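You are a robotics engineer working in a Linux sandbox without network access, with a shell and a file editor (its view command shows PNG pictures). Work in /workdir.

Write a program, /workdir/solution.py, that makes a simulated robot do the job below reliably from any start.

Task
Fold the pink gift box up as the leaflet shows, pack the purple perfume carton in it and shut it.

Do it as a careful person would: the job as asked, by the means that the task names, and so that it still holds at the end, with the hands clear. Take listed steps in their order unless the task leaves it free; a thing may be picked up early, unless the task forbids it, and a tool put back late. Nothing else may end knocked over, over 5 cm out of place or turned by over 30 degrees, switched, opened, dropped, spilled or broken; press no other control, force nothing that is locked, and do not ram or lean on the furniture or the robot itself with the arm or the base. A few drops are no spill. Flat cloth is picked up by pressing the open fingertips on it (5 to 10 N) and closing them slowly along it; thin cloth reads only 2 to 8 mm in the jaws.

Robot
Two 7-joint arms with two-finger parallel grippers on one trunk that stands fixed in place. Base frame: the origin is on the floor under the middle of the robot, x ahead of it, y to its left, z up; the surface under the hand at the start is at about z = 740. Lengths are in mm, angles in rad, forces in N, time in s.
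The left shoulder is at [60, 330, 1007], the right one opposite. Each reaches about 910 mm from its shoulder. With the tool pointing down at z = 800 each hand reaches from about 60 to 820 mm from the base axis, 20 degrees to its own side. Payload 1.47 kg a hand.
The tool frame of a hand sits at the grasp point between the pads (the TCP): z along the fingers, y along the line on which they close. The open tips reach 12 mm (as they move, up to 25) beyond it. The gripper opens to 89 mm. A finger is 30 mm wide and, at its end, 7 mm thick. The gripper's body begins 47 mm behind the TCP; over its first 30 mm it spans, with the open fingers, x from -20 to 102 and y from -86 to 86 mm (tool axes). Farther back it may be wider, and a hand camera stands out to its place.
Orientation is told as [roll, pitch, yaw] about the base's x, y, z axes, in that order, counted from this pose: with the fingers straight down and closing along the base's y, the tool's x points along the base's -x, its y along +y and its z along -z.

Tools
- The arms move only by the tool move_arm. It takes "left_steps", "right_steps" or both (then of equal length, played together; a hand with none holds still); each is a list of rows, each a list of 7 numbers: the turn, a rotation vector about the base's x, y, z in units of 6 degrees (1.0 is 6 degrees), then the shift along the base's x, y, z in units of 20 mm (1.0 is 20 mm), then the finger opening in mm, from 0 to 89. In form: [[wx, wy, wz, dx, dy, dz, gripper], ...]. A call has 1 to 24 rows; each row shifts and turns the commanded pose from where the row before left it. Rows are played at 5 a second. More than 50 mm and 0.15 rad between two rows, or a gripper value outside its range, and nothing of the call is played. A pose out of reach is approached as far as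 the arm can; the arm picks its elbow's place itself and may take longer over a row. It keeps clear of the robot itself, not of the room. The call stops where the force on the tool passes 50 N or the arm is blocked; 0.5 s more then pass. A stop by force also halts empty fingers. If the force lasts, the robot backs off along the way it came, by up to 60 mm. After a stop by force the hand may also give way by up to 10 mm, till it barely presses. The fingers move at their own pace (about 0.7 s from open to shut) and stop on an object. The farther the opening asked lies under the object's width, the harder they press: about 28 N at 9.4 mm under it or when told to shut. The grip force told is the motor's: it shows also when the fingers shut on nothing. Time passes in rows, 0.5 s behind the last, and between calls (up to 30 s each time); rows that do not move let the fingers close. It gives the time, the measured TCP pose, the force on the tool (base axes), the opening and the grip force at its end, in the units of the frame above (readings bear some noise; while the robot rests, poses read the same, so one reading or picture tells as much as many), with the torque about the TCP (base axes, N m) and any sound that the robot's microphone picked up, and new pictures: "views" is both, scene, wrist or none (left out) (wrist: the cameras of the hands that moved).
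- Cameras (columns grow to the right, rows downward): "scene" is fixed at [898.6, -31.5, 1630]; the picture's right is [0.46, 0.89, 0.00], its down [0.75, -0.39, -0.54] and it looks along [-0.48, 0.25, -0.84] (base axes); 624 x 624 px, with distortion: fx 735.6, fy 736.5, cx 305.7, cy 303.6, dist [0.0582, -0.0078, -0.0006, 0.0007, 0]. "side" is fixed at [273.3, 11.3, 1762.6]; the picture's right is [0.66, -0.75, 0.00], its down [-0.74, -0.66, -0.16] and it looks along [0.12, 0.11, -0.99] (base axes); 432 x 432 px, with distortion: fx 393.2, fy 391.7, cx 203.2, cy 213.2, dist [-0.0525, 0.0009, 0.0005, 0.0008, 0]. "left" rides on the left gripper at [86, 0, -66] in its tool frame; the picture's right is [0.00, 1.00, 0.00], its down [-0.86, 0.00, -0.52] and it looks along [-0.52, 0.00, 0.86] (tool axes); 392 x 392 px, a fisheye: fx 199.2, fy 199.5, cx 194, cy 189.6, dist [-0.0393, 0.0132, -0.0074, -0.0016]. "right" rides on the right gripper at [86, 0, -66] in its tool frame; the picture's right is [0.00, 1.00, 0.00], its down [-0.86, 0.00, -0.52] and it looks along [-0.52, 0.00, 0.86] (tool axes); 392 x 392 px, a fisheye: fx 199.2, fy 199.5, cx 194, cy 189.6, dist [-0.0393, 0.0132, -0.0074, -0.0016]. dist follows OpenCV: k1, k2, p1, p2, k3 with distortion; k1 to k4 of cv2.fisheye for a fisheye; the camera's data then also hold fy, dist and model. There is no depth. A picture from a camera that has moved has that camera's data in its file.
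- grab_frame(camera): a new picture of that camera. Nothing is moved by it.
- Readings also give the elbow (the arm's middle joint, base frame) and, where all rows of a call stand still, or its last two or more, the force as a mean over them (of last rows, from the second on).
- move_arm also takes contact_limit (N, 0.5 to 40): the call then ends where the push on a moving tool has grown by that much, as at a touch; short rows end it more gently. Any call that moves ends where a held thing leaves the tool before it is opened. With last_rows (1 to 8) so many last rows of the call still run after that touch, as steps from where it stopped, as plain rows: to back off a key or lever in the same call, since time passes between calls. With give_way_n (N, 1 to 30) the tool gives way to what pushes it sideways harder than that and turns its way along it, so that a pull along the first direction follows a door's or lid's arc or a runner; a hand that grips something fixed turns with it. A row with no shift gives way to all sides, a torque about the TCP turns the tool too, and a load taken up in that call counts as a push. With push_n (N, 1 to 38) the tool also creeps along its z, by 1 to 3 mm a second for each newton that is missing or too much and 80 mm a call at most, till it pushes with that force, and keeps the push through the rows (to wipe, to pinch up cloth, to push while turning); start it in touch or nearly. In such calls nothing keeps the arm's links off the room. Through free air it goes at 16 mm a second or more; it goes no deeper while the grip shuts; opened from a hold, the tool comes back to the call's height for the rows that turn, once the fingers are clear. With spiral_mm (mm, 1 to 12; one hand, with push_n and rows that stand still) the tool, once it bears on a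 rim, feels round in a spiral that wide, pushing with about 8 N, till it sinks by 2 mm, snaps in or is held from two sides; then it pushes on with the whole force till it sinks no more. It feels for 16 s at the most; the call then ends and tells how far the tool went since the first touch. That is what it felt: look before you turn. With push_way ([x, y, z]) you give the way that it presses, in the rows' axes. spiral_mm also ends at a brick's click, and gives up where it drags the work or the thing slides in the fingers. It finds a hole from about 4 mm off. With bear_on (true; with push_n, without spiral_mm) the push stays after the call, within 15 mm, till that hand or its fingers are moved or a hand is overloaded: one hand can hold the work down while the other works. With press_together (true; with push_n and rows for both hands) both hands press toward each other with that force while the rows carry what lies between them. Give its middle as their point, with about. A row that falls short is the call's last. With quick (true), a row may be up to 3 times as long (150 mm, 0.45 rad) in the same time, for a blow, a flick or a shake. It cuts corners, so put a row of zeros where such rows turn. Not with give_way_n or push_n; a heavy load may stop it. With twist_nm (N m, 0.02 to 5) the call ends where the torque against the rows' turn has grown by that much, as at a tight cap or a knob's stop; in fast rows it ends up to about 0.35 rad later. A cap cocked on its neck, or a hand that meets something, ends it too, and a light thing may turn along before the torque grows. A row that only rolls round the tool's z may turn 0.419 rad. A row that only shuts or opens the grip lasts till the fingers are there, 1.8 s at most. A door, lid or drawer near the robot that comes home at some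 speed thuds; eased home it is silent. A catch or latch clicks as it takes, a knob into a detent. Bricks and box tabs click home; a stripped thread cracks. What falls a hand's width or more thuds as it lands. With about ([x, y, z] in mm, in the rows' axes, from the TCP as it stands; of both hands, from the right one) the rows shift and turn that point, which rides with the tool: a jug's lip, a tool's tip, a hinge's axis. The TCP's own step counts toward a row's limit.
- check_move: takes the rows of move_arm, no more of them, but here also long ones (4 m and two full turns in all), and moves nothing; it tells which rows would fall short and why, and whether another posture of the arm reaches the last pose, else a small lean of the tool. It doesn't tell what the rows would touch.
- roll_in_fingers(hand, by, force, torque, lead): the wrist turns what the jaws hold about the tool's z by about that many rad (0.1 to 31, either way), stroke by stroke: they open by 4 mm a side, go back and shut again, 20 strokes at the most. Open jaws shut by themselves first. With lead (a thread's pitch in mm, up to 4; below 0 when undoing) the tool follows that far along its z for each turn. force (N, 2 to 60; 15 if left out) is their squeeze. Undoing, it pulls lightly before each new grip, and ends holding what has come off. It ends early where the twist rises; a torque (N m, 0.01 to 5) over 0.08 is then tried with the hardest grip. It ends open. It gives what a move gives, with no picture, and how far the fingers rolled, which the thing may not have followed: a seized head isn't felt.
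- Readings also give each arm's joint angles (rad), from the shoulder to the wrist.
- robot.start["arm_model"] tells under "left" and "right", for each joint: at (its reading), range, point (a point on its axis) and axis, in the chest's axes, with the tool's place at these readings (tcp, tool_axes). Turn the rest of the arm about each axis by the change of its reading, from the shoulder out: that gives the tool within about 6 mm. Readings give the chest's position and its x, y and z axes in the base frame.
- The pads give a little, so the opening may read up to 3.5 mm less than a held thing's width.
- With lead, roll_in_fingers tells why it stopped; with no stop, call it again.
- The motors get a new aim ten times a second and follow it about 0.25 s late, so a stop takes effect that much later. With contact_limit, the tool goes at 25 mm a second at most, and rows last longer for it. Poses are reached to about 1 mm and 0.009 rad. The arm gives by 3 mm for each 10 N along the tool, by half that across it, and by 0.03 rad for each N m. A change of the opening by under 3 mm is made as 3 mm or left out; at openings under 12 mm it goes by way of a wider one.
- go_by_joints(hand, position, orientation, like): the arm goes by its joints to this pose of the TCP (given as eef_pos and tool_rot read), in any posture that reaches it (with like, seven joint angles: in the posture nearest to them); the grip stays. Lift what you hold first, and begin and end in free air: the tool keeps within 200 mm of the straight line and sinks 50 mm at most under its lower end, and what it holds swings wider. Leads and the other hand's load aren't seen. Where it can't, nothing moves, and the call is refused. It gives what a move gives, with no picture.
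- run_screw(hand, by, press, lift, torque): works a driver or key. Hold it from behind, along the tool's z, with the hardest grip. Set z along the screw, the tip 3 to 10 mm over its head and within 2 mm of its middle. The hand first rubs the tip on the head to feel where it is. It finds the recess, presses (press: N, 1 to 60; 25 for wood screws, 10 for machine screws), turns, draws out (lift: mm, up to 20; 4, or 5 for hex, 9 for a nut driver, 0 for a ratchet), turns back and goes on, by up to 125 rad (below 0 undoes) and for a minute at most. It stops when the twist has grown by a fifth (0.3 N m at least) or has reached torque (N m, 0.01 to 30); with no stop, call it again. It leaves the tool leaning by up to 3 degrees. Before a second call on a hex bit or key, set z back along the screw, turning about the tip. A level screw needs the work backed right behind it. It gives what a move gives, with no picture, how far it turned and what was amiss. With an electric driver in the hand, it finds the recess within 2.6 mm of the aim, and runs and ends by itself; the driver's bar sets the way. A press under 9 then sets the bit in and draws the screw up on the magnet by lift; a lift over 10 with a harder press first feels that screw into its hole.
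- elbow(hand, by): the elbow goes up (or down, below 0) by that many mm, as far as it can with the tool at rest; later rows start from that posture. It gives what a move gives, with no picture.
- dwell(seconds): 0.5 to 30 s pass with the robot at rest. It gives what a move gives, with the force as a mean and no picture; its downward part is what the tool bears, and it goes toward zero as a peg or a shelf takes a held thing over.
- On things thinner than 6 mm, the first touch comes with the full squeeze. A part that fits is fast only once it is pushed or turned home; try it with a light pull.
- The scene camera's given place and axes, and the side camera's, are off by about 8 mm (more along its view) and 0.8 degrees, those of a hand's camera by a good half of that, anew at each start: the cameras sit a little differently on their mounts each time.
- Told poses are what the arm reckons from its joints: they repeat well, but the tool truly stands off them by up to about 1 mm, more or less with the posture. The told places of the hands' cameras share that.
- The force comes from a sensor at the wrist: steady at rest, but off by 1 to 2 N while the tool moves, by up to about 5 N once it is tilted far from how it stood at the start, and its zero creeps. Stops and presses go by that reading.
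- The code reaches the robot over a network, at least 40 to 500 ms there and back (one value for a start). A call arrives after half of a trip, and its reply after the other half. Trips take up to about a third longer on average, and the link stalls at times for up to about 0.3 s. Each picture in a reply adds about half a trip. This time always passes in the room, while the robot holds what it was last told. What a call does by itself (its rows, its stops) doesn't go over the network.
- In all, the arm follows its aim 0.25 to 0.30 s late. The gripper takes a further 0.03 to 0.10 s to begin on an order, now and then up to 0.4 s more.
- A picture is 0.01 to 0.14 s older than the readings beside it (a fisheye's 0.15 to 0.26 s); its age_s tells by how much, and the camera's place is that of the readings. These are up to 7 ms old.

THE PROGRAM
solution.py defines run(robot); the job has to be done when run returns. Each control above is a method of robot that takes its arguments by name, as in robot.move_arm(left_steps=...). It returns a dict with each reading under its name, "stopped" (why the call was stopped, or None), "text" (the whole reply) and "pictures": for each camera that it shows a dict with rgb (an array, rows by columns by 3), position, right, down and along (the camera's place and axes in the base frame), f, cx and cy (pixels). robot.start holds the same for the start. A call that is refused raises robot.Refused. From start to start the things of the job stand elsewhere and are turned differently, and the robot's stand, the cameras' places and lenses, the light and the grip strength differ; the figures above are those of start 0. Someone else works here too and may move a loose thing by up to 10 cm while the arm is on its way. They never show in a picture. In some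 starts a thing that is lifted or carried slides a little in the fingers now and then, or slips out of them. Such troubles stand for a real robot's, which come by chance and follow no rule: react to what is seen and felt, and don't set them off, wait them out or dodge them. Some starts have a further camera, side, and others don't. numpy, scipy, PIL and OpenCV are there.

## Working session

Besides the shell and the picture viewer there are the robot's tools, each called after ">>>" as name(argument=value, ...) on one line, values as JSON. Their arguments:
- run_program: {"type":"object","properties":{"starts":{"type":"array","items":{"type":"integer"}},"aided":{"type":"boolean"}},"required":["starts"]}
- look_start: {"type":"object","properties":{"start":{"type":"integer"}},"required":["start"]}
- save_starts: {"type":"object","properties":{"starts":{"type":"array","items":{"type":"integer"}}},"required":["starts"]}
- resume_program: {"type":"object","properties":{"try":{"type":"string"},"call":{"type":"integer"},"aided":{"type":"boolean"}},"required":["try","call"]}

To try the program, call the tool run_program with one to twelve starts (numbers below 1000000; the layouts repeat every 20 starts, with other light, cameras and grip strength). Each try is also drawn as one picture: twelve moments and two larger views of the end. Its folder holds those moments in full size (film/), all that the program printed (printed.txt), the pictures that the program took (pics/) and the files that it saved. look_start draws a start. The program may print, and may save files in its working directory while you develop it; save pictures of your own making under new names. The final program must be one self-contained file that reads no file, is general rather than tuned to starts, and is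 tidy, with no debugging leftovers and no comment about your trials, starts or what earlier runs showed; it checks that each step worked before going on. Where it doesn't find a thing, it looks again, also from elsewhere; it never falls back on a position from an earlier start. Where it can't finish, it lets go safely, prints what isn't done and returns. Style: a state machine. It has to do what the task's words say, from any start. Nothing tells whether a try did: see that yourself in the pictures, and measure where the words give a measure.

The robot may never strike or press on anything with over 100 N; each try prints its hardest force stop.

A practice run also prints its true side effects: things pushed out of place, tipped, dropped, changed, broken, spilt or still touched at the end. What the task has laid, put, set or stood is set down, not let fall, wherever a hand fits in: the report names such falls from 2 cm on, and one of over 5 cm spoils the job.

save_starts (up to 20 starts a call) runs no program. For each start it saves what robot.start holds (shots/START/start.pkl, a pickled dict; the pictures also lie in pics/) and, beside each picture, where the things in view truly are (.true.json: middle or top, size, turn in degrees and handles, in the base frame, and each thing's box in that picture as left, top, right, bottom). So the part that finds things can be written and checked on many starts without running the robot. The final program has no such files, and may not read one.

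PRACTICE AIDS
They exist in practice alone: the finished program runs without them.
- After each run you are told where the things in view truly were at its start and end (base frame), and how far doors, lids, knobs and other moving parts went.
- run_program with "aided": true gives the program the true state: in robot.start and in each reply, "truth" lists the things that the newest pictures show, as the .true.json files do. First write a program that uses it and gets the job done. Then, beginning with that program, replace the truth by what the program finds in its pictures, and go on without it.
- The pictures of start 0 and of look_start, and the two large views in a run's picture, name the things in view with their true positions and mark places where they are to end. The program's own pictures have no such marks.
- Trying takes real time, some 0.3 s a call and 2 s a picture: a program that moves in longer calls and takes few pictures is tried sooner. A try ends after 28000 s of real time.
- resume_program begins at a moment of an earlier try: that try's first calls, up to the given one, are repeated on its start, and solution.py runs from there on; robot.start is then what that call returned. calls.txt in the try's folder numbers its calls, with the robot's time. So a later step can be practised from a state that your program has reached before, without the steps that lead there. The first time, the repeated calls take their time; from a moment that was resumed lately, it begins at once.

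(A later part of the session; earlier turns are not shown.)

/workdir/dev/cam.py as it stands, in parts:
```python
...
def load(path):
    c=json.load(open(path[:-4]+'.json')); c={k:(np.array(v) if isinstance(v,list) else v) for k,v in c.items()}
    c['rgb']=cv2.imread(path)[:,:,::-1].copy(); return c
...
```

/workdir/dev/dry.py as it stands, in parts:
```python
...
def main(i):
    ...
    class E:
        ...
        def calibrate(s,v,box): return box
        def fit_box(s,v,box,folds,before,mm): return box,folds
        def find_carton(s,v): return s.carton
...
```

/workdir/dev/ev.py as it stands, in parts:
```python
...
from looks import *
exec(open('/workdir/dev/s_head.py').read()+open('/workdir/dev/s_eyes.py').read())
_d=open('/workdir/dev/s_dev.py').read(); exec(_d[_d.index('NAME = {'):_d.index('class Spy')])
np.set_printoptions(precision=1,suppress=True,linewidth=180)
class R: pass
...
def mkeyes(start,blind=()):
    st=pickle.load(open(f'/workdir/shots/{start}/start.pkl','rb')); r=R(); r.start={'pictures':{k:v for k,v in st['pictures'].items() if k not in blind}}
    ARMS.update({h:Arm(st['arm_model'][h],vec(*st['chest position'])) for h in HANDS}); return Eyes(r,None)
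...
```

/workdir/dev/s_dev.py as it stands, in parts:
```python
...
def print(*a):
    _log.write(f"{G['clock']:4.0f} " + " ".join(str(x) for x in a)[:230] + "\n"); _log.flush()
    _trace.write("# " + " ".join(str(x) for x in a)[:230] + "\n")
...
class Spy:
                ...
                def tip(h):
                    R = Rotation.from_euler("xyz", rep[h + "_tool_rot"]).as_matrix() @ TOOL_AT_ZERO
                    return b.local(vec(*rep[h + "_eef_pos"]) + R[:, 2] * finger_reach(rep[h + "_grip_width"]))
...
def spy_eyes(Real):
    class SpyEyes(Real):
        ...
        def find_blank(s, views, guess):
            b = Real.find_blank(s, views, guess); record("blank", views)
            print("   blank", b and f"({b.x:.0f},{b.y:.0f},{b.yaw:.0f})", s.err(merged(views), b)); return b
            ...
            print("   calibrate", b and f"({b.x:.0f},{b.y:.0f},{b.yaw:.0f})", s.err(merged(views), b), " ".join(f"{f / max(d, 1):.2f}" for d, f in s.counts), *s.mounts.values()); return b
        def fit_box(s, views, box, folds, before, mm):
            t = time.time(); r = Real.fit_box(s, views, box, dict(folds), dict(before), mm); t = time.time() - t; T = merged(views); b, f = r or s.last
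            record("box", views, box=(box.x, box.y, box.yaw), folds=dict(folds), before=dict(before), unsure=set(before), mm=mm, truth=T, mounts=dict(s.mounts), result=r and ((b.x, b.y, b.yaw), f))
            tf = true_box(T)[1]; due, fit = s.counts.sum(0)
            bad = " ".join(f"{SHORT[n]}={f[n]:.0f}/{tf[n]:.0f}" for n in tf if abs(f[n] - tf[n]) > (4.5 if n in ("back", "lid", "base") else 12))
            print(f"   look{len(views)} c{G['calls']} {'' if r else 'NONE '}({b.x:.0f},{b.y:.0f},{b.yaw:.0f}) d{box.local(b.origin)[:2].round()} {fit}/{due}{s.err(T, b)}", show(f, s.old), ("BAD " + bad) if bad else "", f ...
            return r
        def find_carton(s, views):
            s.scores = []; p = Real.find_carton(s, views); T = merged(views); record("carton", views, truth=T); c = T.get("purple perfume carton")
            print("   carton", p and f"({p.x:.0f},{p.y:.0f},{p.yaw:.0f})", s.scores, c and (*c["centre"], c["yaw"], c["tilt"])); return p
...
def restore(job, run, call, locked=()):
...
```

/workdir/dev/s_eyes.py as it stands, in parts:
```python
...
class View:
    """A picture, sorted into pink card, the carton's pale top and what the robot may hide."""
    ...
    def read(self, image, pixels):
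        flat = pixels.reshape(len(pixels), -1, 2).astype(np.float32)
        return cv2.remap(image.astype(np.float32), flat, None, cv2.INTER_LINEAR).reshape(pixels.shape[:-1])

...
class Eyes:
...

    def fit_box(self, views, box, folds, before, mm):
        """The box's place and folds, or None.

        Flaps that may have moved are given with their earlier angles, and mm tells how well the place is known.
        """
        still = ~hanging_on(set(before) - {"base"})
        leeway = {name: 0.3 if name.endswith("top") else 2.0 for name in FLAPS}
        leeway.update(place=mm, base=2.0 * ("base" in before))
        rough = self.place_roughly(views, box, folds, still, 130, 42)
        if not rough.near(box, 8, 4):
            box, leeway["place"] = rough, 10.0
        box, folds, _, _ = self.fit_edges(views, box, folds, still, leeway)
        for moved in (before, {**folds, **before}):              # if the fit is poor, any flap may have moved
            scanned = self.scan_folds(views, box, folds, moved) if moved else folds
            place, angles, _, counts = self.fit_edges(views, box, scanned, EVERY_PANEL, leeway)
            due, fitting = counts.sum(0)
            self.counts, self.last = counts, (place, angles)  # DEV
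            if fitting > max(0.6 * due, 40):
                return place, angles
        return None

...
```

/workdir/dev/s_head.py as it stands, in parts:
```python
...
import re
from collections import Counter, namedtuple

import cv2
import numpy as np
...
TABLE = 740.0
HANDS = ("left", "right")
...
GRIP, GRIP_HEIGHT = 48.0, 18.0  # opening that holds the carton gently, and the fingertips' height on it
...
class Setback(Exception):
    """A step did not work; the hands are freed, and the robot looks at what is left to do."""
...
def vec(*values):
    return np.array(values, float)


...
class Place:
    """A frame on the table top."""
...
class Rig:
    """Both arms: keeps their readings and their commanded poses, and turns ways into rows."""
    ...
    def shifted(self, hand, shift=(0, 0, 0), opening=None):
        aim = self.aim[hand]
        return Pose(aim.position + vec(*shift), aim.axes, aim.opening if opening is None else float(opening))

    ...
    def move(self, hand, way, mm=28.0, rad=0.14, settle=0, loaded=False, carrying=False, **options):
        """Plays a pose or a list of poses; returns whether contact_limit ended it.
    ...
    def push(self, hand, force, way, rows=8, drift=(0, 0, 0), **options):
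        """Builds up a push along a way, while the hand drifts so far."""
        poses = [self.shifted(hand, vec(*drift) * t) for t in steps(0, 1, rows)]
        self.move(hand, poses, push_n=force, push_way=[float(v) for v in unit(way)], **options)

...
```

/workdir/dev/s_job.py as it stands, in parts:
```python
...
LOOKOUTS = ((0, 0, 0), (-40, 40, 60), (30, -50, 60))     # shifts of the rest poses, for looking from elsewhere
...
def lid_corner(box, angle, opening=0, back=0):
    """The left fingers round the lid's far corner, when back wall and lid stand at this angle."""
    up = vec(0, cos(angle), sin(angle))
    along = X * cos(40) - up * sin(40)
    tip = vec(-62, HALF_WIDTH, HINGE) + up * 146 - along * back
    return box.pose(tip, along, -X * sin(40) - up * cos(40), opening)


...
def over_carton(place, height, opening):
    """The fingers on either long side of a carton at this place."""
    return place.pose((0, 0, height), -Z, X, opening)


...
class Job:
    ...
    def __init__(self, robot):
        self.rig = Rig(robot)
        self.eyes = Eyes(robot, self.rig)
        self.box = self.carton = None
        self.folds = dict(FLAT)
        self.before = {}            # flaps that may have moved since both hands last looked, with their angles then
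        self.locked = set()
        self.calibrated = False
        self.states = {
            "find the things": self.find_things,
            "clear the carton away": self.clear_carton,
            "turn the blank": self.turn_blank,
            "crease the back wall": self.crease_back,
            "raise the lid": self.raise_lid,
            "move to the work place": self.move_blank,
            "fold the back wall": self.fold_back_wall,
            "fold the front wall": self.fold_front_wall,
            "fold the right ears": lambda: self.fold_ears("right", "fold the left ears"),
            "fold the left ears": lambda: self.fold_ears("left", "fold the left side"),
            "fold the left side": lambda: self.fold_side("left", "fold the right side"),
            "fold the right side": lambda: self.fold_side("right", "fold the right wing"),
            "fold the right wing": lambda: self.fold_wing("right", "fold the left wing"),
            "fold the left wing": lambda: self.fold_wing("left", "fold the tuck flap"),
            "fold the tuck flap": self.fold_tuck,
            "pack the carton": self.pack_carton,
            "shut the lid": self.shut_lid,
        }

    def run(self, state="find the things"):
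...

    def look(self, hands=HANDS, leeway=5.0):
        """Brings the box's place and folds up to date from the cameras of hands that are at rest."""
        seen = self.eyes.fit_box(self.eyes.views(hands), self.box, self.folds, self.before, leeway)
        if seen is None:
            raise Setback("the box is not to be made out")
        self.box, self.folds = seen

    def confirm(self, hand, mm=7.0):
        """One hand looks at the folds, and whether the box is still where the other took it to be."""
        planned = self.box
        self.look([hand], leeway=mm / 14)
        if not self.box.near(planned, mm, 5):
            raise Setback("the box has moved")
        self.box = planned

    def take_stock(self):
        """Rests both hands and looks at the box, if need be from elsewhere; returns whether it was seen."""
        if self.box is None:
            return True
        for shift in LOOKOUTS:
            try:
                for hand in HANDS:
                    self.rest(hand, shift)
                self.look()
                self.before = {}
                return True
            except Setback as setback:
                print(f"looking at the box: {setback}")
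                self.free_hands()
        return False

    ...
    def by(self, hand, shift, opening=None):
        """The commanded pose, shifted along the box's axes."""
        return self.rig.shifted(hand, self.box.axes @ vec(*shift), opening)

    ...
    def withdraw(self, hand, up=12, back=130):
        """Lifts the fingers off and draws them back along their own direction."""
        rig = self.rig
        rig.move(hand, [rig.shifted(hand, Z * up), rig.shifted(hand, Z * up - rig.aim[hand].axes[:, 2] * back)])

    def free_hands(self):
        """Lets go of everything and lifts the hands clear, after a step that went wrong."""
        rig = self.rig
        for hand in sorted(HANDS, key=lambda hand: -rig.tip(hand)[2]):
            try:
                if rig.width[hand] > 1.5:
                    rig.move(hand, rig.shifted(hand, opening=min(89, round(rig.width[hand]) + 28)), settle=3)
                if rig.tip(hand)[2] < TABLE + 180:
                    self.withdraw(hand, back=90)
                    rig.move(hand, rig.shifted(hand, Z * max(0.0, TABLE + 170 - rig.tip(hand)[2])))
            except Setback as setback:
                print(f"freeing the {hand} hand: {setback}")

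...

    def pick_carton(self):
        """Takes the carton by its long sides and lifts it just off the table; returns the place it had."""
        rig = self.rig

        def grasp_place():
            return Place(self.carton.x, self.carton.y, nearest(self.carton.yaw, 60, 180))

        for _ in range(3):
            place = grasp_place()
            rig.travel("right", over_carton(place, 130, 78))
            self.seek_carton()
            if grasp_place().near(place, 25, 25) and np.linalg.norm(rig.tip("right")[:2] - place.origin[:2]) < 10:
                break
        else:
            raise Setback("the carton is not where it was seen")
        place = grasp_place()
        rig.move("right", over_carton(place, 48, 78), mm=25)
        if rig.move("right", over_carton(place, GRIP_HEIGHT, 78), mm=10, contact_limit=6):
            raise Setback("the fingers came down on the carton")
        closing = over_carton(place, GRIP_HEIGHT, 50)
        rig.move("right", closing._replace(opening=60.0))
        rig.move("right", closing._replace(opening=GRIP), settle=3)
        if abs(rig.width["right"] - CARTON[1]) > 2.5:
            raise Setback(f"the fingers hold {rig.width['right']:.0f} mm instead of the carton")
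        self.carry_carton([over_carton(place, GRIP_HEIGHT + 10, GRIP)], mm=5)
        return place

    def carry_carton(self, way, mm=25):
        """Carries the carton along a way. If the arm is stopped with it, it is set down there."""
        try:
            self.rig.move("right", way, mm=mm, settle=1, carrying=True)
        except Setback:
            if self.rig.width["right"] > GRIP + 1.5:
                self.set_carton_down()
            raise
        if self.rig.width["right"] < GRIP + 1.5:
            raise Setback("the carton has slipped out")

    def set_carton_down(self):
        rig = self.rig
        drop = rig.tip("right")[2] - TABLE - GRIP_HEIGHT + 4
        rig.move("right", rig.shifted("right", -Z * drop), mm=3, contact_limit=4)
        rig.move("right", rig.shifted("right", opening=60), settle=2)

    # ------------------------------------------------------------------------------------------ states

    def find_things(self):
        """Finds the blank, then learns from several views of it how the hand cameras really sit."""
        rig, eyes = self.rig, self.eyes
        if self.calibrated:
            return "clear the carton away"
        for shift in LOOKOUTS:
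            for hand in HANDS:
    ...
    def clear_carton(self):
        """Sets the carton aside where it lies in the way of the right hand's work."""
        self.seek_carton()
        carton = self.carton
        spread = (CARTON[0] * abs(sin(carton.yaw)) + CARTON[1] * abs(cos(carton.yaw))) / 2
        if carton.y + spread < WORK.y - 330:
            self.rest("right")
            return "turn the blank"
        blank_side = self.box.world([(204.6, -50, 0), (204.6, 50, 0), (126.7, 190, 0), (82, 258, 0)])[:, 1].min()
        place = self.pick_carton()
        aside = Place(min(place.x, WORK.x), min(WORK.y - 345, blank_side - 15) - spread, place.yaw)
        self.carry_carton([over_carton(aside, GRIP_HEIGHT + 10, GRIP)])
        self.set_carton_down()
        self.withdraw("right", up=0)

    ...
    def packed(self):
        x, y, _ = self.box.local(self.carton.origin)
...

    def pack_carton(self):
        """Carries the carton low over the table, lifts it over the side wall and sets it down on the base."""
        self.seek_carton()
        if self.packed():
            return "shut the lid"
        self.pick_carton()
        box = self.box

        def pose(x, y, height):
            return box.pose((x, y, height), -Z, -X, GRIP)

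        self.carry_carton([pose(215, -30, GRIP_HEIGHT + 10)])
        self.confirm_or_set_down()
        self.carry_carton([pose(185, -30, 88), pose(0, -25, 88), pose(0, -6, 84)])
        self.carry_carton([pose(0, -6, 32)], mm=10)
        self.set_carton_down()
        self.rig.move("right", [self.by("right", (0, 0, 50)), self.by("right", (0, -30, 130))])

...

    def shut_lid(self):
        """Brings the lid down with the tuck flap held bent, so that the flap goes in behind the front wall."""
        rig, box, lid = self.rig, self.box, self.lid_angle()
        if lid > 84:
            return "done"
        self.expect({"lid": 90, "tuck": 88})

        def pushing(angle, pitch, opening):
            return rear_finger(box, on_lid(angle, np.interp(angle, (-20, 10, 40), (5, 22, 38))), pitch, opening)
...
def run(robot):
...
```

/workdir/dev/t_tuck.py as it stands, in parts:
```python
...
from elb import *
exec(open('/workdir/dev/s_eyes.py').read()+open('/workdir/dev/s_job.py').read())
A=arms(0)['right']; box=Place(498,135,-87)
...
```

```bash
cd /workdir; python3 - <<'E'
def rep(a,b):
    global s
    assert s.count(a)==1,(a,s.count(a)); s=s.replace(a,b)
p='/workdir/dev/s_eyes.py'; s=open(p).read()
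rep("def fit_box(self, views, box, folds, before, mm):","def fit_box(self, views, box, folds, before, mm, lost):")
rep('''how well the place is known.
''','''how well the place is known.
        A box that is lost is looked for all over the table.
''')
rep("still, 130, 42)","still, *((320, 180) if lost else (130, 42)))")
open(p,'w').write(s)
p='/workdir/dev/s_head.py'; s=open(p).read()
rep("from collections import Counter, namedtuple\n","from collections import Counter, namedtuple\nfrom itertools import product\n")
open(p,'w').write(s)
p='/workdir/dev/s_dev.py'; s=open(p).read()
rep("def fit_box(s, views, box, folds, before, mm):","def fit_box(s, views, box, folds, before, mm, lost):"); rep("dict(before), mm);","dict(before), mm, lost);")
open(p,'w').write(s)
p='/workdir/dev/dry.py'; s=open(p).read(); rep("before,mm)","before,mm,lost)"); open(p,'w').write(s)
p='/workdir/dev/s_job.py'; s=open(p).read()
rep("def look(self, hands=HANDS, leeway=5.0):","def look(self, hands=HANDS, leeway=5.0, lost=False):"); rep("self.before, leeway)","self.before, leeway, lost)")
rep('''        for shift in LOOKOUTS:
            try:''','''        for lost, shift in product((False, True), LOOKOUTS):
            try:''')
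rep("                self.look()\n","                self.look(lost=lost)\n")
old=s[s.index("        self.carry_carton([over_carton(place, GRIP_HEIGHT + 10, GRIP)], mm=5)"):s.index("    # ------------------------------------------------------------------------------------------ states")]
rep(old,'''        self.carry_carton([over_carton(place, GRIP_HEIGHT + 10, GRIP)], mm=5)
        return place

    def holds_carton(self):
        return self.rig.aim["right"].opening == GRIP and self.rig.width["right"] > GRIP + 1.5

    def carry_carton(self, way, mm=25, **options):
        self.rig.move("right", way, mm=mm, settle=1, carrying=True, **options)
        if not self.holds_carton():
            raise Setback("the carton has slipped out")

    def lower_carton(self):
        """Lowers the carton till it touches; returns how far above the table that is."""
        def height():
            return self.rig.tip("right")[2] - TABLE - GRIP_HEIGHT

        self.carry_carton([self.rig.shifted("right", -Z * (height() + 4))], mm=4, contact_limit=4)
        return height()

    def release_carton(self):
        self.rig.move("right", self.rig.shifted("right", opening=60), settle=2)

''')
rep('''        self.set_carton_down()
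        self.withdraw("right", up=0)
''','''        self.lower_carton()
        self.release_carton()
        self.withdraw("right", up=0)
''')
old=s[s.index("        self.pick_carton()\n        box = self.box"):s.index("    def shut_lid(")]
rep(old,'''        box, home = self.box, self.pick_carton()

        def pose(x, y, height):
            return box.pose((x, y, height), -Z, -X, GRIP)

        try:
            self.carry_carton([pose(215, -30, GRIP_HEIGHT + 10)])
            self.confirm("left")
            self.carry_carton([pose(185, -30, 94), pose(0, -25, 94), pose(0, -6, 88)])
            if self.lower_carton() > 30:
                raise Setback("the carton does not go into the box")
        except Setback:
            if self.holds_carton():
                height = self.rig.tip("right")[2] - TABLE + 10
                self.carry_carton([self.by("right", (0, 0, 10)), over_carton(home, height, GRIP)])
            raise
        self.release_carton()
        self.rig.move("right", [self.by("right", (0, 0, 50)), self.by("right", (0, -30, 130))])

''')
rep('''            try:
                if rig.width[hand] > 1.5:
''','''            try:
                if hand == "right" and self.holds_carton():
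                    self.lower_carton()
                if rig.width[hand] > 1.5:
''')
open(p,'w').write(s)
p='/workdir/dev/dry.py'; s=open(p).read(); s=s.replace("set_carton_down","release_carton"); open(p,'w').write(s)
E
python3 dev/dry.py 6 | head -2 | cut -c1-150; grep "== pack\|== shut" runs/077_start6/log.txt; sed -n '/== pack/,/== shut/p' runs/077_start6/trace.txt | sed 's/ q\[.*//' | cut -c1-110
cat > dev/t_all.py <<'E'
from ev import *
import json
for s in map(int,sys.argv[1:]):
    eyes=mkeyes(s); st=pickle.load(open(f'/workdir/shots/{s}/start.pkl','rb')); r=R(); r.start=st; rig=Rig(r); T={}
    for c in ('scene','side','left','right'):
        for t in json.load(open(f'/workdir/shots/{s}/pics/000_{c}.true.json'))['things']: T[t['name']]=t
    V=[View(c,st['pictures'][c],rig,m) for c,m in eyes.mounts.items()]; b=eyes.find_blank(V,Place(460,140,-90)); eyes.scores=[]; p=eyes.find_carton(V)
    tb,tc=T['pink gift box'],T['purple perfume carton']
    eb=-1 if b is None else np.hypot(b.x-tb['centre'][0],b.y-tb['centre'][1]); ec=-1 if p is None else np.hypot(p.x-tc['centre'][0],p.y-tc['centre'][1])
    if not(0<=eb<8 and 0<=ec<10 and max(eyes.scores)>0.75): print(s,f'blank {eb:.0f} carton {ec:.0f}',eyes.scores,flush=True)
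E
cd dev; export OMP_NUM_THREADS=1 OPENBLAS_NUM_THREADS=1; (timeout 500 python3 t_all.py $(ls ../shots | sort -n | head -40) > /tmp/o1 2>&1 & timeout 500 python3 t_all.py $(ls ../shots | sort -n | tail -40) > /tmp/o2 2>&1; wait); cat /tmp/o1 /tmp/o2 | tail -20
```

```text
Done: the box is folded up, packed and shut.
6 [421.0, 216.0] -59.0 park(460,-266) move(460,140,-90) t=768 elbow -352 ['g', 'fold_side']
 950 == pack the carton c483 real 2608
 998 == shut the lid c516 real 2707
# == pack the carton c483 real 2608
#    carton None [0.24, 0.23] (460.0, -266.0, 758.0, 46.0, 0)
c487 957.9 travel/by_joints r [184.6 -66.6 224.8] F[ 0.2 -0.5 -0.6] w0.0
c488 959.6 travel/glide r [322.7 -21.9 190.2] F[ 0.1 -0.5 -0.2] w77.5
#    carton (461,-265,46) [0.24, 0.98] (460.0, -266.0, 758.0, 46.0, 0)
c492 963.4 travel/glide r [395.7 -38.2 129.2] F[ 0.1  0.1 -0.3] w77.5
#    carton (460,-267,46) [0.24, 1.0] (460.0, -266.0, 758.0, 46.0, 0)
c496 966.9 pack_carton/pick_carton r [397.1 -39.6  48. ] F[ 0.1 -0.1 -0.6] w77.5
c497 968.8 pack_carton/pick_carton r [398.  -39.4  17.4] F[-0.  -0.2 -0.7] w77.5
c498 970.2 pack_carton/pick_carton r [398.  -39.5  19.9] F[ 0.1  0.1 -0.7] w59.5
c499 972.2 pack_carton/pick_carton r [397.5 -38.6  18.5] F[-0.2 -1.1  2.1] w52.0
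c500 973.6 pick_carton/carry_carton r [398.  -39.3  28. ] F[ 0.1 -0.2 -3.2] w52.0
c501 976.1 pack_carton/carry_carton r [214.4 -30.4  28.9] F[ 0.1 -0.1 -2.8] w52.0
#    look1 c503 (465,133,-85) d[-0.  0.] 195/209 err[-1.8 -0.1]-0.1   
c504 981.4 pack_carton/carry_carton r [-0.1 -5.6 84.2] F[ 0.3 -0.3 -3. ] w52.0
c505 983.5 pack_carton/carry_carton r [-0.2 -6.3 33. ] F[ 0.2  0.3 -2.8] w52.0
c506 984.7 pack_carton/set_carton_down r [-0.2 -6.  31.4] F[ 0.6  0.2 -2.2] w52.0
c507 986.2 pack_carton/set_carton_down r [ 0.6 -6.2 32.8] F[ 0.3  0.1 -0.4] w59.5
c508 988.2 <module>/pack_carton r [ -0.3 -36.6 163.3] F[ 0.2 -0.  -0.3] w59.5
c509 990.2 travel/glide r [184.8 -66.3 224.3] F[ 0.   0.1 -0.4] w0.0
c510 994.1 travel/by_joints r [184.4 -65.9 224.7] F[-0.1  0.4 -0.5] w0.0
#    look2 c513 (465,133,-85) d[0. 1.] 345/375 err[-0.6  0.1]0.0   
#    carton (460,121,-85) [0.83, 0.87] (459.0, 119.0, 761.0, 95.0, 0)
# == shut the lid c516 real 2707
```

```bash
cd /workdir; python3 - <<'E'
import glob,re
for d in sorted(glob.glob('runs/077_*')+glob.glob('runs/068_*')+glob.glob('runs/065_*')):
    o=[]
    for l in open(d+'/trace.txt'):
        if 'set_carton_down' in l and ' w5' in l and ' w59' not in l:
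            a=re.findall(r'\[([^\]]*)\]',l); o.append(f"{l.split()[2][0]}{a[0].split()[2]}/{a[1].split()[2]}{'S' if 'STOP' in l else ''}")
    if o: print(d[5:8]+d[14:],*o,end=' | ')
E
grep "^c506" runs/077_start6/trace.txt | sed 's/.*STOP//'; grep -n "^ *506\b" runs/077_start6/calls.txt | cut -c1-300; grep "carton (" runs/077_start6/log.txt | cut -c1-100; cat runs/077_start6/printed.txt | head -5 | cut -c1-200
```

```text
0650 c18.8/-2.2S | 0651 c19.1/-2.3S p30.8/-1.S | 06511 p21./-1.3S | 06513 c18.8/-2.3S p21./-2.6S | 0652 c18.9/-2.1S | 0653 c18.5/-2.3S p21.5/-2.6S | 0654 c18.6/-2.S p21.8/-2.1S | 0655 c18./-2.2S p21.3/-1.S | 0656 c17.9/-2.4S | 0658 c17.8/-1.7S | 0659 p24.5/-2.2S | 0680 c18.7/-2.1S p21.1/-2.S | 06812 c18.1/-2.3S p21.3/-1.2S | 06815 p22.5/-3.S | 06817 p21.3/-1.9S | 06819 c18.5/-1.2S p21.4/-2.1S | 0682 c18.2/-2.3S p21.6/-2.1S | 0686 c19.4/-2.3S p20.8/-2.3S | 0688 c19.2/-1.8S p20.5/-2.1S | 0771 c18.6/-2.5S p20.9/-0.4S | 07710 c19.2/-2.1S p21.3/-1.9S | 07714 c18.4/-2.4S p32.2/-2.8S | 07715 p22./-2.3S | 07716 p33.4/-1.7S | 07718 c19./-2.1S p21.4/-2.3S | 0776 c18.4/-2.2S p31.4/-2.2S | 0777 c18.9/-2.2S p21.5/-2.3S |  stopped in row 3 (right hand): the force on the tool changed by as much as was asked; the 
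506:506 984.7 s move_arm
 100    carton (469,-132,45) [0.24, 1.0] (470.0, -132.0, 758.0, 45.0, 0)
 106    carton (471,-131,46) [0.24, 0.98] (470.0, -132.0, 758.0, 45.0, 0)
 140    carton (461,-265,46) [0.24, 0.97] (460.0, -266.0, 758.0, 46.0, 0)
 961    carton (461,-265,46) [0.24, 0.98] (460.0, -266.0, 758.0, 46.0, 0)
 965    carton (460,-267,46) [0.24, 1.0] (460.0, -266.0, 758.0, 46.0, 0)
 998    carton (460,121,-85) [0.83, 0.87] (459.0, 119.0, 761.0, 95.0, 0)
```

```bash
cd /workdir; python3 - <<'E'
def rep(a,b):
    global s
    assert s.count(a)==1,(a,s.count(a)); s=s.replace(a,b)
p='/workdir/dev/s_job.py'; s=open(p).read()
old=s[s.index("    def lower_carton("):s.index("    def release_carton(")]
rep(old,'''    def lower_carton(self):
        """Lowers the carton till its weight is taken over; returns how far above the table that is."""
        rig = self.rig
        hanging = rig.force["right"][2]

        def height():
            return rig.tip("right")[2] - TABLE - GRIP_HEIGHT

        for _ in range(5):
            self.carry_carton([rig.shifted("right", -Z * (height() + 2))], mm=4, contact_limit=6, loaded=True)
            rig.push("right", 4, -Z, rows=6)
            if rig.force["right"][2] > hanging + 2.5 or height() < 1:
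                break
        return height()

''')
open(p,'w').write(s)
E
cat > dev/x_slip.py <<'E'
def RESUME(job):
    restore(job,"077_start6",483,HANDS); rig=job.rig; cc=job.carry_carton; todo=list(SLIPS); job.TRIES=6
    def carry(way,**k):
        if len(way)==3 and todo:
            x=todo.pop(0)
            if x=="moved":
                return cc([p._replace(position=p.position+job.box.axes@vec(45,0,0)) for p in way],**k)
            p=job.box.pose((x,-27,94),-Z,-X,GRIP); cc([way[0],p]); rig.move("right",p._replace(opening=58.),settle=3); print("emulated slip at",x)
            return cc([p,p,p,p])
        return cc(way,**k)
    job.carry_carton=carry; job.run("pack the carton")
E
dev/build s_eyes.py "$(cat dev/x_slip.py)
SLIPS=['moved',170,60]"
```

```text
(no output)
```

>>> resume_program(try="077_start6", call=483, aided=true)

```text
start 6: the program ran to its end; ended at 1148 s after 122 calls; force stops 0; side effects: gift perfume was dropped, not set down; purple perfume carton was let fall 7 cm into its place; picture: runs/078_start6/film.png
truly, at the start (base frame, mm): pink gift box middle [421.0, 216.0, 741.0], turned -59.0 degrees; purple perfume carton middle [470.0, -132.0, 758.0], turned 45.0 degrees; pink gift box inside top [424.0, 218.0, 743.0], turned -59.0 degrees; pink gift box left lid wing middle [505.0, 386.0, 741.0], turned to 0.0 degrees (shut 90.0, open 0.0); pink gift box left back ear middle [429.0, 354.0, 741.0], turned to 0.0 degrees (shut 90.0, open 0.0); pink gift box lid middle [557.0, 299.0, 741.0], turned to -0.0 degrees (shut 90.0, open 0.0); pink gift box tuck flap middle [621.0, 339.0, 741.0], turned to 0.0 degrees (shut 90.0, open 0.0); pink gift box right inner wall middle [514.0, 63.0, 741.0], turned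 to 0.0 degrees (shut 90.0, open 0.0); pink gift box back wall middle [489.0, 258.0, 741.0], turned to -0.0 degrees (shut 90.0, open 0.0); pink gift box left wall top middle [342.0, 344.0, 741.0], turned to 0.0 degrees (shut 90.0, open 0.0); pink gift box right wall top middle [499.0, 88.0, 741.0], turned to 0.0 degrees (shut 90.0, open 0.0); pink gift box left outer wall middle [358.0, 319.0, 741.0], turned to -0.0 degrees (shut 90.0, open 0.0); pink gift box left inner wall middle [327.0, 369.0, 741.0], turned to 0.0 degrees (shut 90.0, open 0.0); gift box leaflet middle [756.0, 103.0, 873.0], turned -107.0 degrees; pink gift box right outer wall middle [483.0, 114.0, 741.0], turned to -0.0 degrees (shut 90.0, open 0.0); pink gift box right front ear middle [412.0, 78.0, 741.0], turned to -0.0 degrees (shut 90.0, open 0.0)
truly, at the end (base frame, mm): pink gift box middle [457.0, 147.0, 741.0], turned -86.0 degrees; purple perfume carton middle [440.0, 132.0, 761.0], turned 96.0 degrees; pink gift box inside top [461.0, 148.0, 743.0], turned -86.0 degrees; pink gift box left wall top middle [451.0, 237.0, 794.0], turned to 92.8 degrees (shut 90.0, open 0.0); pink gift box right wall top middle [463.0, 57.0, 794.0], turned to 93.1 degrees (shut 90.0, open 0.0); pink gift box left outer wall middle [451.0, 241.0, 768.0], turned to 89.5 degrees (shut 90.0, open 0.0); pink gift box right front ear middle [432.0, 55.0, 767.0], turned to 89.5 degrees (shut 90.0, open 0.0); pink gift box left front ear middle [420.0, 235.0, 767.0], turned to 89.5 degrees (shut 90.0, open 0.0); pink gift box left lid wing middle [452.0, 228.0, 773.0], turned to 92.8 degrees (shut 90.0, open 0.0); pink gift box right outer wall middle [463.0, 54.0, 768.0], turned to 89.5 degrees (shut 90.0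, open 0.0); pink gift box left inner wall middle [451.0, 234.0, 768.0], turned to 86.5 degrees (shut 90.0, open 0.0); pink gift box right lid wing middle [463.0, 66.0, 773.0], turned to 91.6 degrees (shut 90.0, open 0.0); pink gift box right inner wall middle [463.0, 61.0, 768.0], turned to 86.1 degrees (shut 90.0, open 0.0); pink gift box left back ear middle [481.0, 239.0, 766.0], turned to 89.5 degrees (shut 90.0, open 0.0); pink gift box right back ear middle [493.0, 59.0, 766.0], turned to 89.5 degrees (shut 90.0, open 0.0); pink gift box lid middle [458.0, 147.0, 792.0], turned to 91.4 degrees (shut 90.0, open 0.0)
truly, parts that move: pink gift box left lid wing turns from 90 (shut) to 0 (open) degrees: 0 at the start, -4.1 to 172 on the way, 92.8 at the end; pink gift box left back ear turns from 90 (shut) to 0 (open) degrees: 0 at the start, -41.6 to 161.8 on the way, 89.5 at the end; pink gift box lid turns from 90 (shut) to 0 (open) degrees: -0 at the start, -55.6 to 91.4 on the way, 91.4 at the end; pink gift box tuck flap turns from 90 (shut) to 0 (open) degrees: 0 at the start, -1.3 to 117.4 on the way, 88 at the end; pink gift box right inner wall turns from 90 (shut) to 0 (open) degrees: 0 at the start, 0 to 108.2 on the way, 86.1 at the end; pink gift box back wall turns from 90 (shut) to 0 (open) degrees: -0 at the start, -0 to 157.1 on the way, 91.1 at the end; pink gift box left wall top turns from 90 (shut) to 0 (open) degrees: 0 at the start, -0.4 to 94.3 on the way, 92.8 at the end; pink gift box right wall top turns from 90 (shut) to 0 (open) degrees: 0 at the start, -0.5 to 98.4 on the way, 93.1 at the end
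```

```bash
cd /workdir; dev/lg 1 | grep -v "look[12]" | cut -c1-120 | head -50; grep "lower_carton" $(ls -d runs/*/ | tail -1)trace.txt | sed 's/ q\[.*//' | cut -d' ' -f3- | head -10
```

```text
/workdir/runs/078_start6/
   0 == pack the carton c0 real 1844
 952    carton None [0.23, 0.22] (460.0, -266.0, 758.0, 46.0, 0)
 960    carton (461,-265,46) [0.23, 0.98] (460.0, -266.0, 758.0, 46.0, 0)
 964    carton (460,-267,45) [0.23, 1.0] (460.0, -266.0, 758.0, 46.0, 0)
 987 pack the carton: the carton does not go into the box
1007    carton None [0.23, 0.21] (449.0, -278.0, 758.0, 45.0, 0)
1015    carton (450,-276,45) [0.23, 0.98] (449.0, -278.0, 758.0, 45.0, 0)
1019    carton (449,-277,46) [0.23, 0.99] (449.0, -278.0, 758.0, 45.0, 0)
1035 emulated slip at 170
1037 pack the carton: the carton has slipped out
1051    carton (453,-40,-81) [0.23, 0.97] (453.0, -40.0, 758.0, 99.0, 0)
1058    carton (453,-40,-81) [0.23, 1.0] (453.0, -40.0, 758.0, 99.0, 0)
1074 emulated slip at 60
1075 pack the carton: the carton has slipped out
1089    carton (444,135,-86) [0.88, 0.77] (443.0, 131.0, 761.0, 94.0, 0)
1089 == shut the lid c95 real 2079
1147 Done: the box is folded up, packed and shut.
lower_carton/push r [45.1 -5.  82.5] F[-0.  -0.3  2.9] w52.0
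lower_carton/push r [397.7 -38.6  28.4] F[-0.7  0.3  0.1] w52.0
```

```bash
cd /workdir; cp dev/s_job.py dev/s_job_078.py; python3 - <<'E'
def rep(a,b):
    global s
    assert s.count(a)==1,(a,s.count(a)); s=s.replace(a,b)
p='/workdir/dev/s_job.py'; s=open(p).read()
rep("        self.calibrated = False\n","        self.calibrated = self.slipped = False\n")
rep('''        if self.packed():
            return "shut the lid"
        box, home''','''        inside = self.packed()
        if inside and not self.slipped:                          # one that has slipped in is taken up and set straight
            return "shut the lid"
        self.slipped = False
        box, home''')
rep('''            self.carry_carton([pose(215, -30, GRIP_HEIGHT + 10)])
            self.confirm("left")
            self.carry_carton([pose(185, -30, 94), pose(0, -25, 94), pose(0, -6, 88)])
''','''            if inside:
                self.carry_carton([pose(0, -6, GRIP_HEIGHT + 30)])
            else:
                self.carry_carton([pose(215, -30, GRIP_HEIGHT + 10)])
                self.confirm("left")
                self.carry_carton([pose(185, -30, 90), pose(0, -22, 90), pose(0, -6, 84), pose(0, -6, 64)])
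''')
rep('''            raise Setback("the carton has slipped out")''','''            self.slipped = True
            raise Setback("the carton has slipped out")''')
a=s.index("    def pick_carton("); b=s.index("    def holds_carton(")
t=s[a:b].replace("        rig = self.rig\n","        rig, opening = self.rig, 60 if self.packed() else 78\n").replace(", 78)",", opening)")
s=s[:a]+t+s[b:]
open(p,'w').write(s)
E
sed -i 's/len(way)==3/len(way)==4/; s/(x,-27,94)/(x,-24,90)/' dev/x_slip.py
dev/build s_eyes.py "$(cat dev/x_slip.py)
SLIPS=[50]"
```

```text
(no output)
```

>>> resume_program(try="077_start6", call=483, aided=true)

```text
start 6: the program ran to its end; ended at 1194 s after 187 calls; force stops 0; side effects: purple perfume carton was let fall 4 cm into its place; picture: runs/079_start6/film.png
truly, at the start (base frame, mm): pink gift box middle [421.0, 216.0, 741.0], turned -59.0 degrees; purple perfume carton middle [470.0, -132.0, 758.0], turned 45.0 degrees; pink gift box inside top [424.0, 218.0, 743.0], turned -59.0 degrees; pink gift box left lid wing middle [505.0, 386.0, 741.0], turned to 0.0 degrees (shut 90.0, open 0.0); pink gift box left back ear middle [429.0, 354.0, 741.0], turned to 0.0 degrees (shut 90.0, open 0.0); pink gift box lid middle [557.0, 299.0, 741.0], turned to -0.0 degrees (shut 90.0, open 0.0); pink gift box tuck flap middle [621.0, 339.0, 741.0], turned to 0.0 degrees (shut 90.0, open 0.0); pink gift box right inner wall middle [514.0, 63.0, 741.0], turned to 0.0 degrees (shut 90.0, open 0.0); pink gift box back wall middle [489.0, 258.0, 741.0], turned to -0.0 degrees (shut 90.0, open 0.0); pink gift box left wall top middle [342.0, 344.0, 741.0], turned to 0.0 degrees (shut 90.0, open 0.0); pink gift box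 right wall top middle [499.0, 88.0, 741.0], turned to 0.0 degrees (shut 90.0, open 0.0); pink gift box left outer wall middle [358.0, 319.0, 741.0], turned to -0.0 degrees (shut 90.0, open 0.0); pink gift box left inner wall middle [327.0, 369.0, 741.0], turned to 0.0 degrees (shut 90.0, open 0.0); gift box leaflet middle [756.0, 103.0, 873.0], turned -107.0 degrees; pink gift box right outer wall middle [483.0, 114.0, 741.0], turned to -0.0 degrees (shut 90.0, open 0.0); pink gift box right front ear middle [412.0, 78.0, 741.0], turned to -0.0 degrees (shut 90.0, open 0.0)
truly, at the end (base frame, mm): pink gift box middle [476.0, 138.0, 741.0], turned -83.0 degrees; purple perfume carton middle [454.0, 103.0, 787.0], turned 97.0 degrees; pink gift box inside top [480.0, 139.0, 743.0], turned -83.0 degrees; pink gift box right lid wing middle [548.0, 65.0, 851.0], turned to 91.6 degrees (shut 90.0, open 0.0); pink gift box left lid wing middle [527.0, 226.0, 851.0], turned to 92.7 degrees (shut 90.0, open 0.0); pink gift box right wall top middle [487.0, 49.0, 794.0], turned to 93.1 degrees (shut 90.0, open 0.0); pink gift box right outer wall middle [488.0, 45.0, 768.0], turned to 89.5 degrees (shut 90.0, open 0.0); pink gift box left wall top middle [465.0, 228.0, 794.0], turned to 92.8 degrees (shut 90.0, open 0.0); pink gift box right inner wall middle [487.0, 52.0, 768.0], turned to 86.2 degrees (shut 90.0, open 0.0); pink gift box tuck flap middle [571.0, 150.0, 909.0], turned to 45.3 degrees (shut 90.0, open 0.0); pink gift box left outer wall middle [464.0, 231.0, 768.0], turned to 89.5 degrees (shut 90.0, open 0.0); pink gift box left inner wall middle [465.0, 224.0, 768.0], turned to 86.4 degrees (shut 90.0, open 0.0); pink gift box lid middle [554.0, 148.0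, 841.0], turned to -28.0 degrees (shut 90.0, open 0.0); pink gift box back wall middle [529.0, 145.0, 768.0], turned to 90.0 degrees (shut 90.0, open 0.0); pink gift box front wall middle [422.0, 131.0, 768.0], turned to 90.1 degrees (shut 90.0, open 0.0); gift box leaflet middle [756.0, 103.0, 873.0], turned -107.0 degrees
truly, parts that move: pink gift box left lid wing turns from 90 (shut) to 0 (open) degrees: 0 at the start, 0 to 92.9 on the way, 92.7 at the end; pink gift box left back ear turns from 90 (shut) to 0 (open) degrees: 0 at the start, 0 to 0 on the way, 0 at the end; pink gift box lid turns from 90 (shut) to 0 (open) degrees: -0 at the start, -28.5 to -0 on the way, -28 at the end; pink gift box tuck flap turns from 90 (shut) to 0 (open) degrees: 0 at the start, 0 to 45.3 on the way, 45.3 at the end; pink gift box right inner wall turns from 90 (shut) to 0 (open) degrees: 0 at the start, 0 to 86.2 on the way, 86.2 at the end; pink gift box back wall turns from 90 (shut) to 0 (open) degrees: -0 at the start, -0 to 90 on the way, 90 at the end; pink gift box left wall top turns from 90 (shut) to 0 (open) degrees: 0 at the start, 0 to 92.8 on the way, 92.8 at the end; pink gift box right wall top turns from 90 (shut) to 0 (open) degrees: 0 at the start, 0 to 93.1 on the way, 93.1 at the end
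```

```bash
cd /workdir; dev/lg 1 | cut -c1-120 | tail -16; grep "_carton" $(ls -d runs/*/ | tail -1)trace.txt | sed 's/ q\[.*//' | cut -d' ' -f3- | tail -11
```

```text
1130    carton None [0.62, 0.17] (454.0, 103.0, 787.0, 97.0, 28)
1134    carton None [0.62, 0.27] (454.0, 103.0, 787.0, 97.0, 28)
1134 pack the carton: the carton is not to be seen
1144    look2 c148 (475,139,-82) d[-0.  0.] 414/453 err[-1.3 -0.5]0.6   
1146    carton None [0.62, 0.45] (454.0, 103.0, 787.0, 97.0, 28)
1154    carton None [0.62, 0.25] (454.0, 103.0, 787.0, 97.0, 28)
1157    carton None [0.63, 0.2] (454.0, 103.0, 787.0, 97.0, 28)
1162    carton None [0.64, 0.26] (454.0, 103.0, 787.0, 97.0, 28)
1162 pack the carton: the carton is not to be seen
1172    look2 c170 (475,139,-82) d[-0. -0.] 413/456 err[-1.5 -0.8]0.6   
1175    carton None [0.63, 0.46] (454.0, 103.0, 787.0, 97.0, 28)
1183    carton None [0.61, 0.25] (454.0, 103.0, 787.0, 97.0, 28)
1186    carton None [0.63, 0.17] (454.0, 103.0, 787.0, 97.0, 28)
1191    carton None [0.63, 0.27] (454.0, 103.0, 787.0, 97.0, 28)
1191 pack the carton: the carton is not to be seen
1194 Not done: pack the carton, shut the lid.
carry/carry_carton r [397.2 -38.8  28.6] F[-0.  -0.3 -2.8] w52.5
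carry/carry_carton r [215.  -30.7  29. ] F[ 0.2 -0.3 -3.1] w52.5
carry/carry_carton r [ 50.8 -23.8  90.3] F[ 0.1 -0.1 -2.6] w52.5
pack_carton/carry r [ 49.8 -23.9  91.6] F[ 0.1 -0.2 -0.4] w57.7
carry/carry_carton r [ 50.  -23.8  89.9] F[-0.2 -0.3 -0.6] w47.6
pack_carton/pick_carton r [ 31.3 -17.2  46. ] F[-0.  -0.5 -1.2] w77.5
pack_carton/pick_carton r [ 27.9 -15.8  18.2] F[ 0.1  0.2 -0.4] w77.5
pack_carton/pick_carton r [ 29.7 -16.6  19.8] F[ 0.4  0.4 -0.6] w59.5
pack_carton/pick_carton r [ 29.9 -16.1  19.8] F[-0.  -0.3 -0.5] w54.9
carry/carry_carton r [ 29.9 -16.1  19.8] F[-0.5 -0.1 -0.6] w54.9
lower_carton/push r [ 29.7 -16.   19.8] F[ 1.  -0.7  2.4] w54.9
```

```bash
cd /workdir && ls dev | head -80 && wc -l dev/s_head.py dev/s_eyes.py dev/s_job.py && diff dev/s_job_078.py dev/s_job.py; cat dev/final; cat dev/build
```

```text
build
cam.py
dry.py
e1.py
e10.py
e11.py
e12.py
e2.py
e3.py
e4.py
e5.py
e6.py
e7.py
e8.py
e9.py
elb.py
ev.py
expo.py
final
fk.py
geo.py
leaf.py
leaf0.py
leaflets.json
lg
lib.py
looks.py
m.png
m.py
mk.sh
mont.py
n.py
o.py
p.py
r1.py
r2.py
r3.py
r4.py
r5.py
r6.py
r7.py
s_dev.py
s_eyes.py
s_eyes0.py
s_eyes_065.py
s_eyes_070.py
s_eyes_077.py
s_head.py
s_head_064.py
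s_head_065.py
s_head_070.py
s_head_077.py
s_job.py
s_job_064.py
s_job_065.py
s_job_070.py
s_job_077.py
s_job_078.py
sm
t_all.py
t_blind.py
t_carton.py
t_el.py
t_fit.py
t_fit_old.py
t_ik.py
t_null.py
t_outline.py
t_ov.py
t_raw.py
t_sw.py
t_tuck.py
t_wing.py
t_work.py
tf
tv.py
walls.py
x_cal.py
x_elbow.py
x_hi.py
  346 dev/s_head.py
  410 dev/s_eyes.py
  902 dev/s_job.py
 1658 total
175c175
<         self.calibrated = False
---
>         self.calibrated = self.slipped = False
381c381
<         rig = self.rig
---
>         rig, opening = self.rig, 60 if self.packed() else 78
388c388
<             rig.travel("right", over_carton(place, 130, 78))
---
>             rig.travel("right", over_carton(place, 130, opening))
395,396c395,396
<         rig.move("right", over_carton(place, 48, 78), mm=25)
<         if rig.move("right", over_carton(place, GRIP_HEIGHT, 78), mm=10, contact_limit=6):
---
>         rig.move("right", over_carton(place, 48, opening), mm=25)
>         if rig.move("right", over_carton(place, GRIP_HEIGHT, opening), mm=10, contact_limit=6):
411a412
>             self.slipped = True
828c829,830
<         if self.packed():
---
>         inside = self.packed()
>         if inside and not self.slipped:                          # one that has slipped in is taken up and set straight
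829a832
>         self.slipped = False
836,838c839,844
<             self.carry_carton([pose(215, -30, GRIP_HEIGHT + 10)])
<             self.confirm("left")
<             self.carry_carton([pose(185, -30, 94), pose(0, -25, 94), pose(0, -6, 88)])
---
>             if inside:
>                 self.carry_carton([pose(0, -6, GRIP_HEIGHT + 30)])
>             else:
>                 self.carry_carton([pose(215, -30, GRIP_HEIGHT + 10)])
>                 self.confirm("left")
>                 self.carry_carton([pose(185, -30, 90), pose(0, -22, 90), pose(0, -6, 84), pose(0, -6, 64)])
#!/bin/bash
cd /workdir/dev
cat s_head.py s_eyes.py s_job.py | grep -v "# DEV" > /workdir/solution.py
python3 -m py_compile /workdir/solution.py
#!/bin/bash
# build [eyes file] [extra python line]
cd /workdir/dev
{ cat s_head.py ${1:-s_eyes.py} s_job.py s_dev.py; echo "$2"; } > /workdir/solution.py
python3 -m py_compile /workdir/solution.py
```

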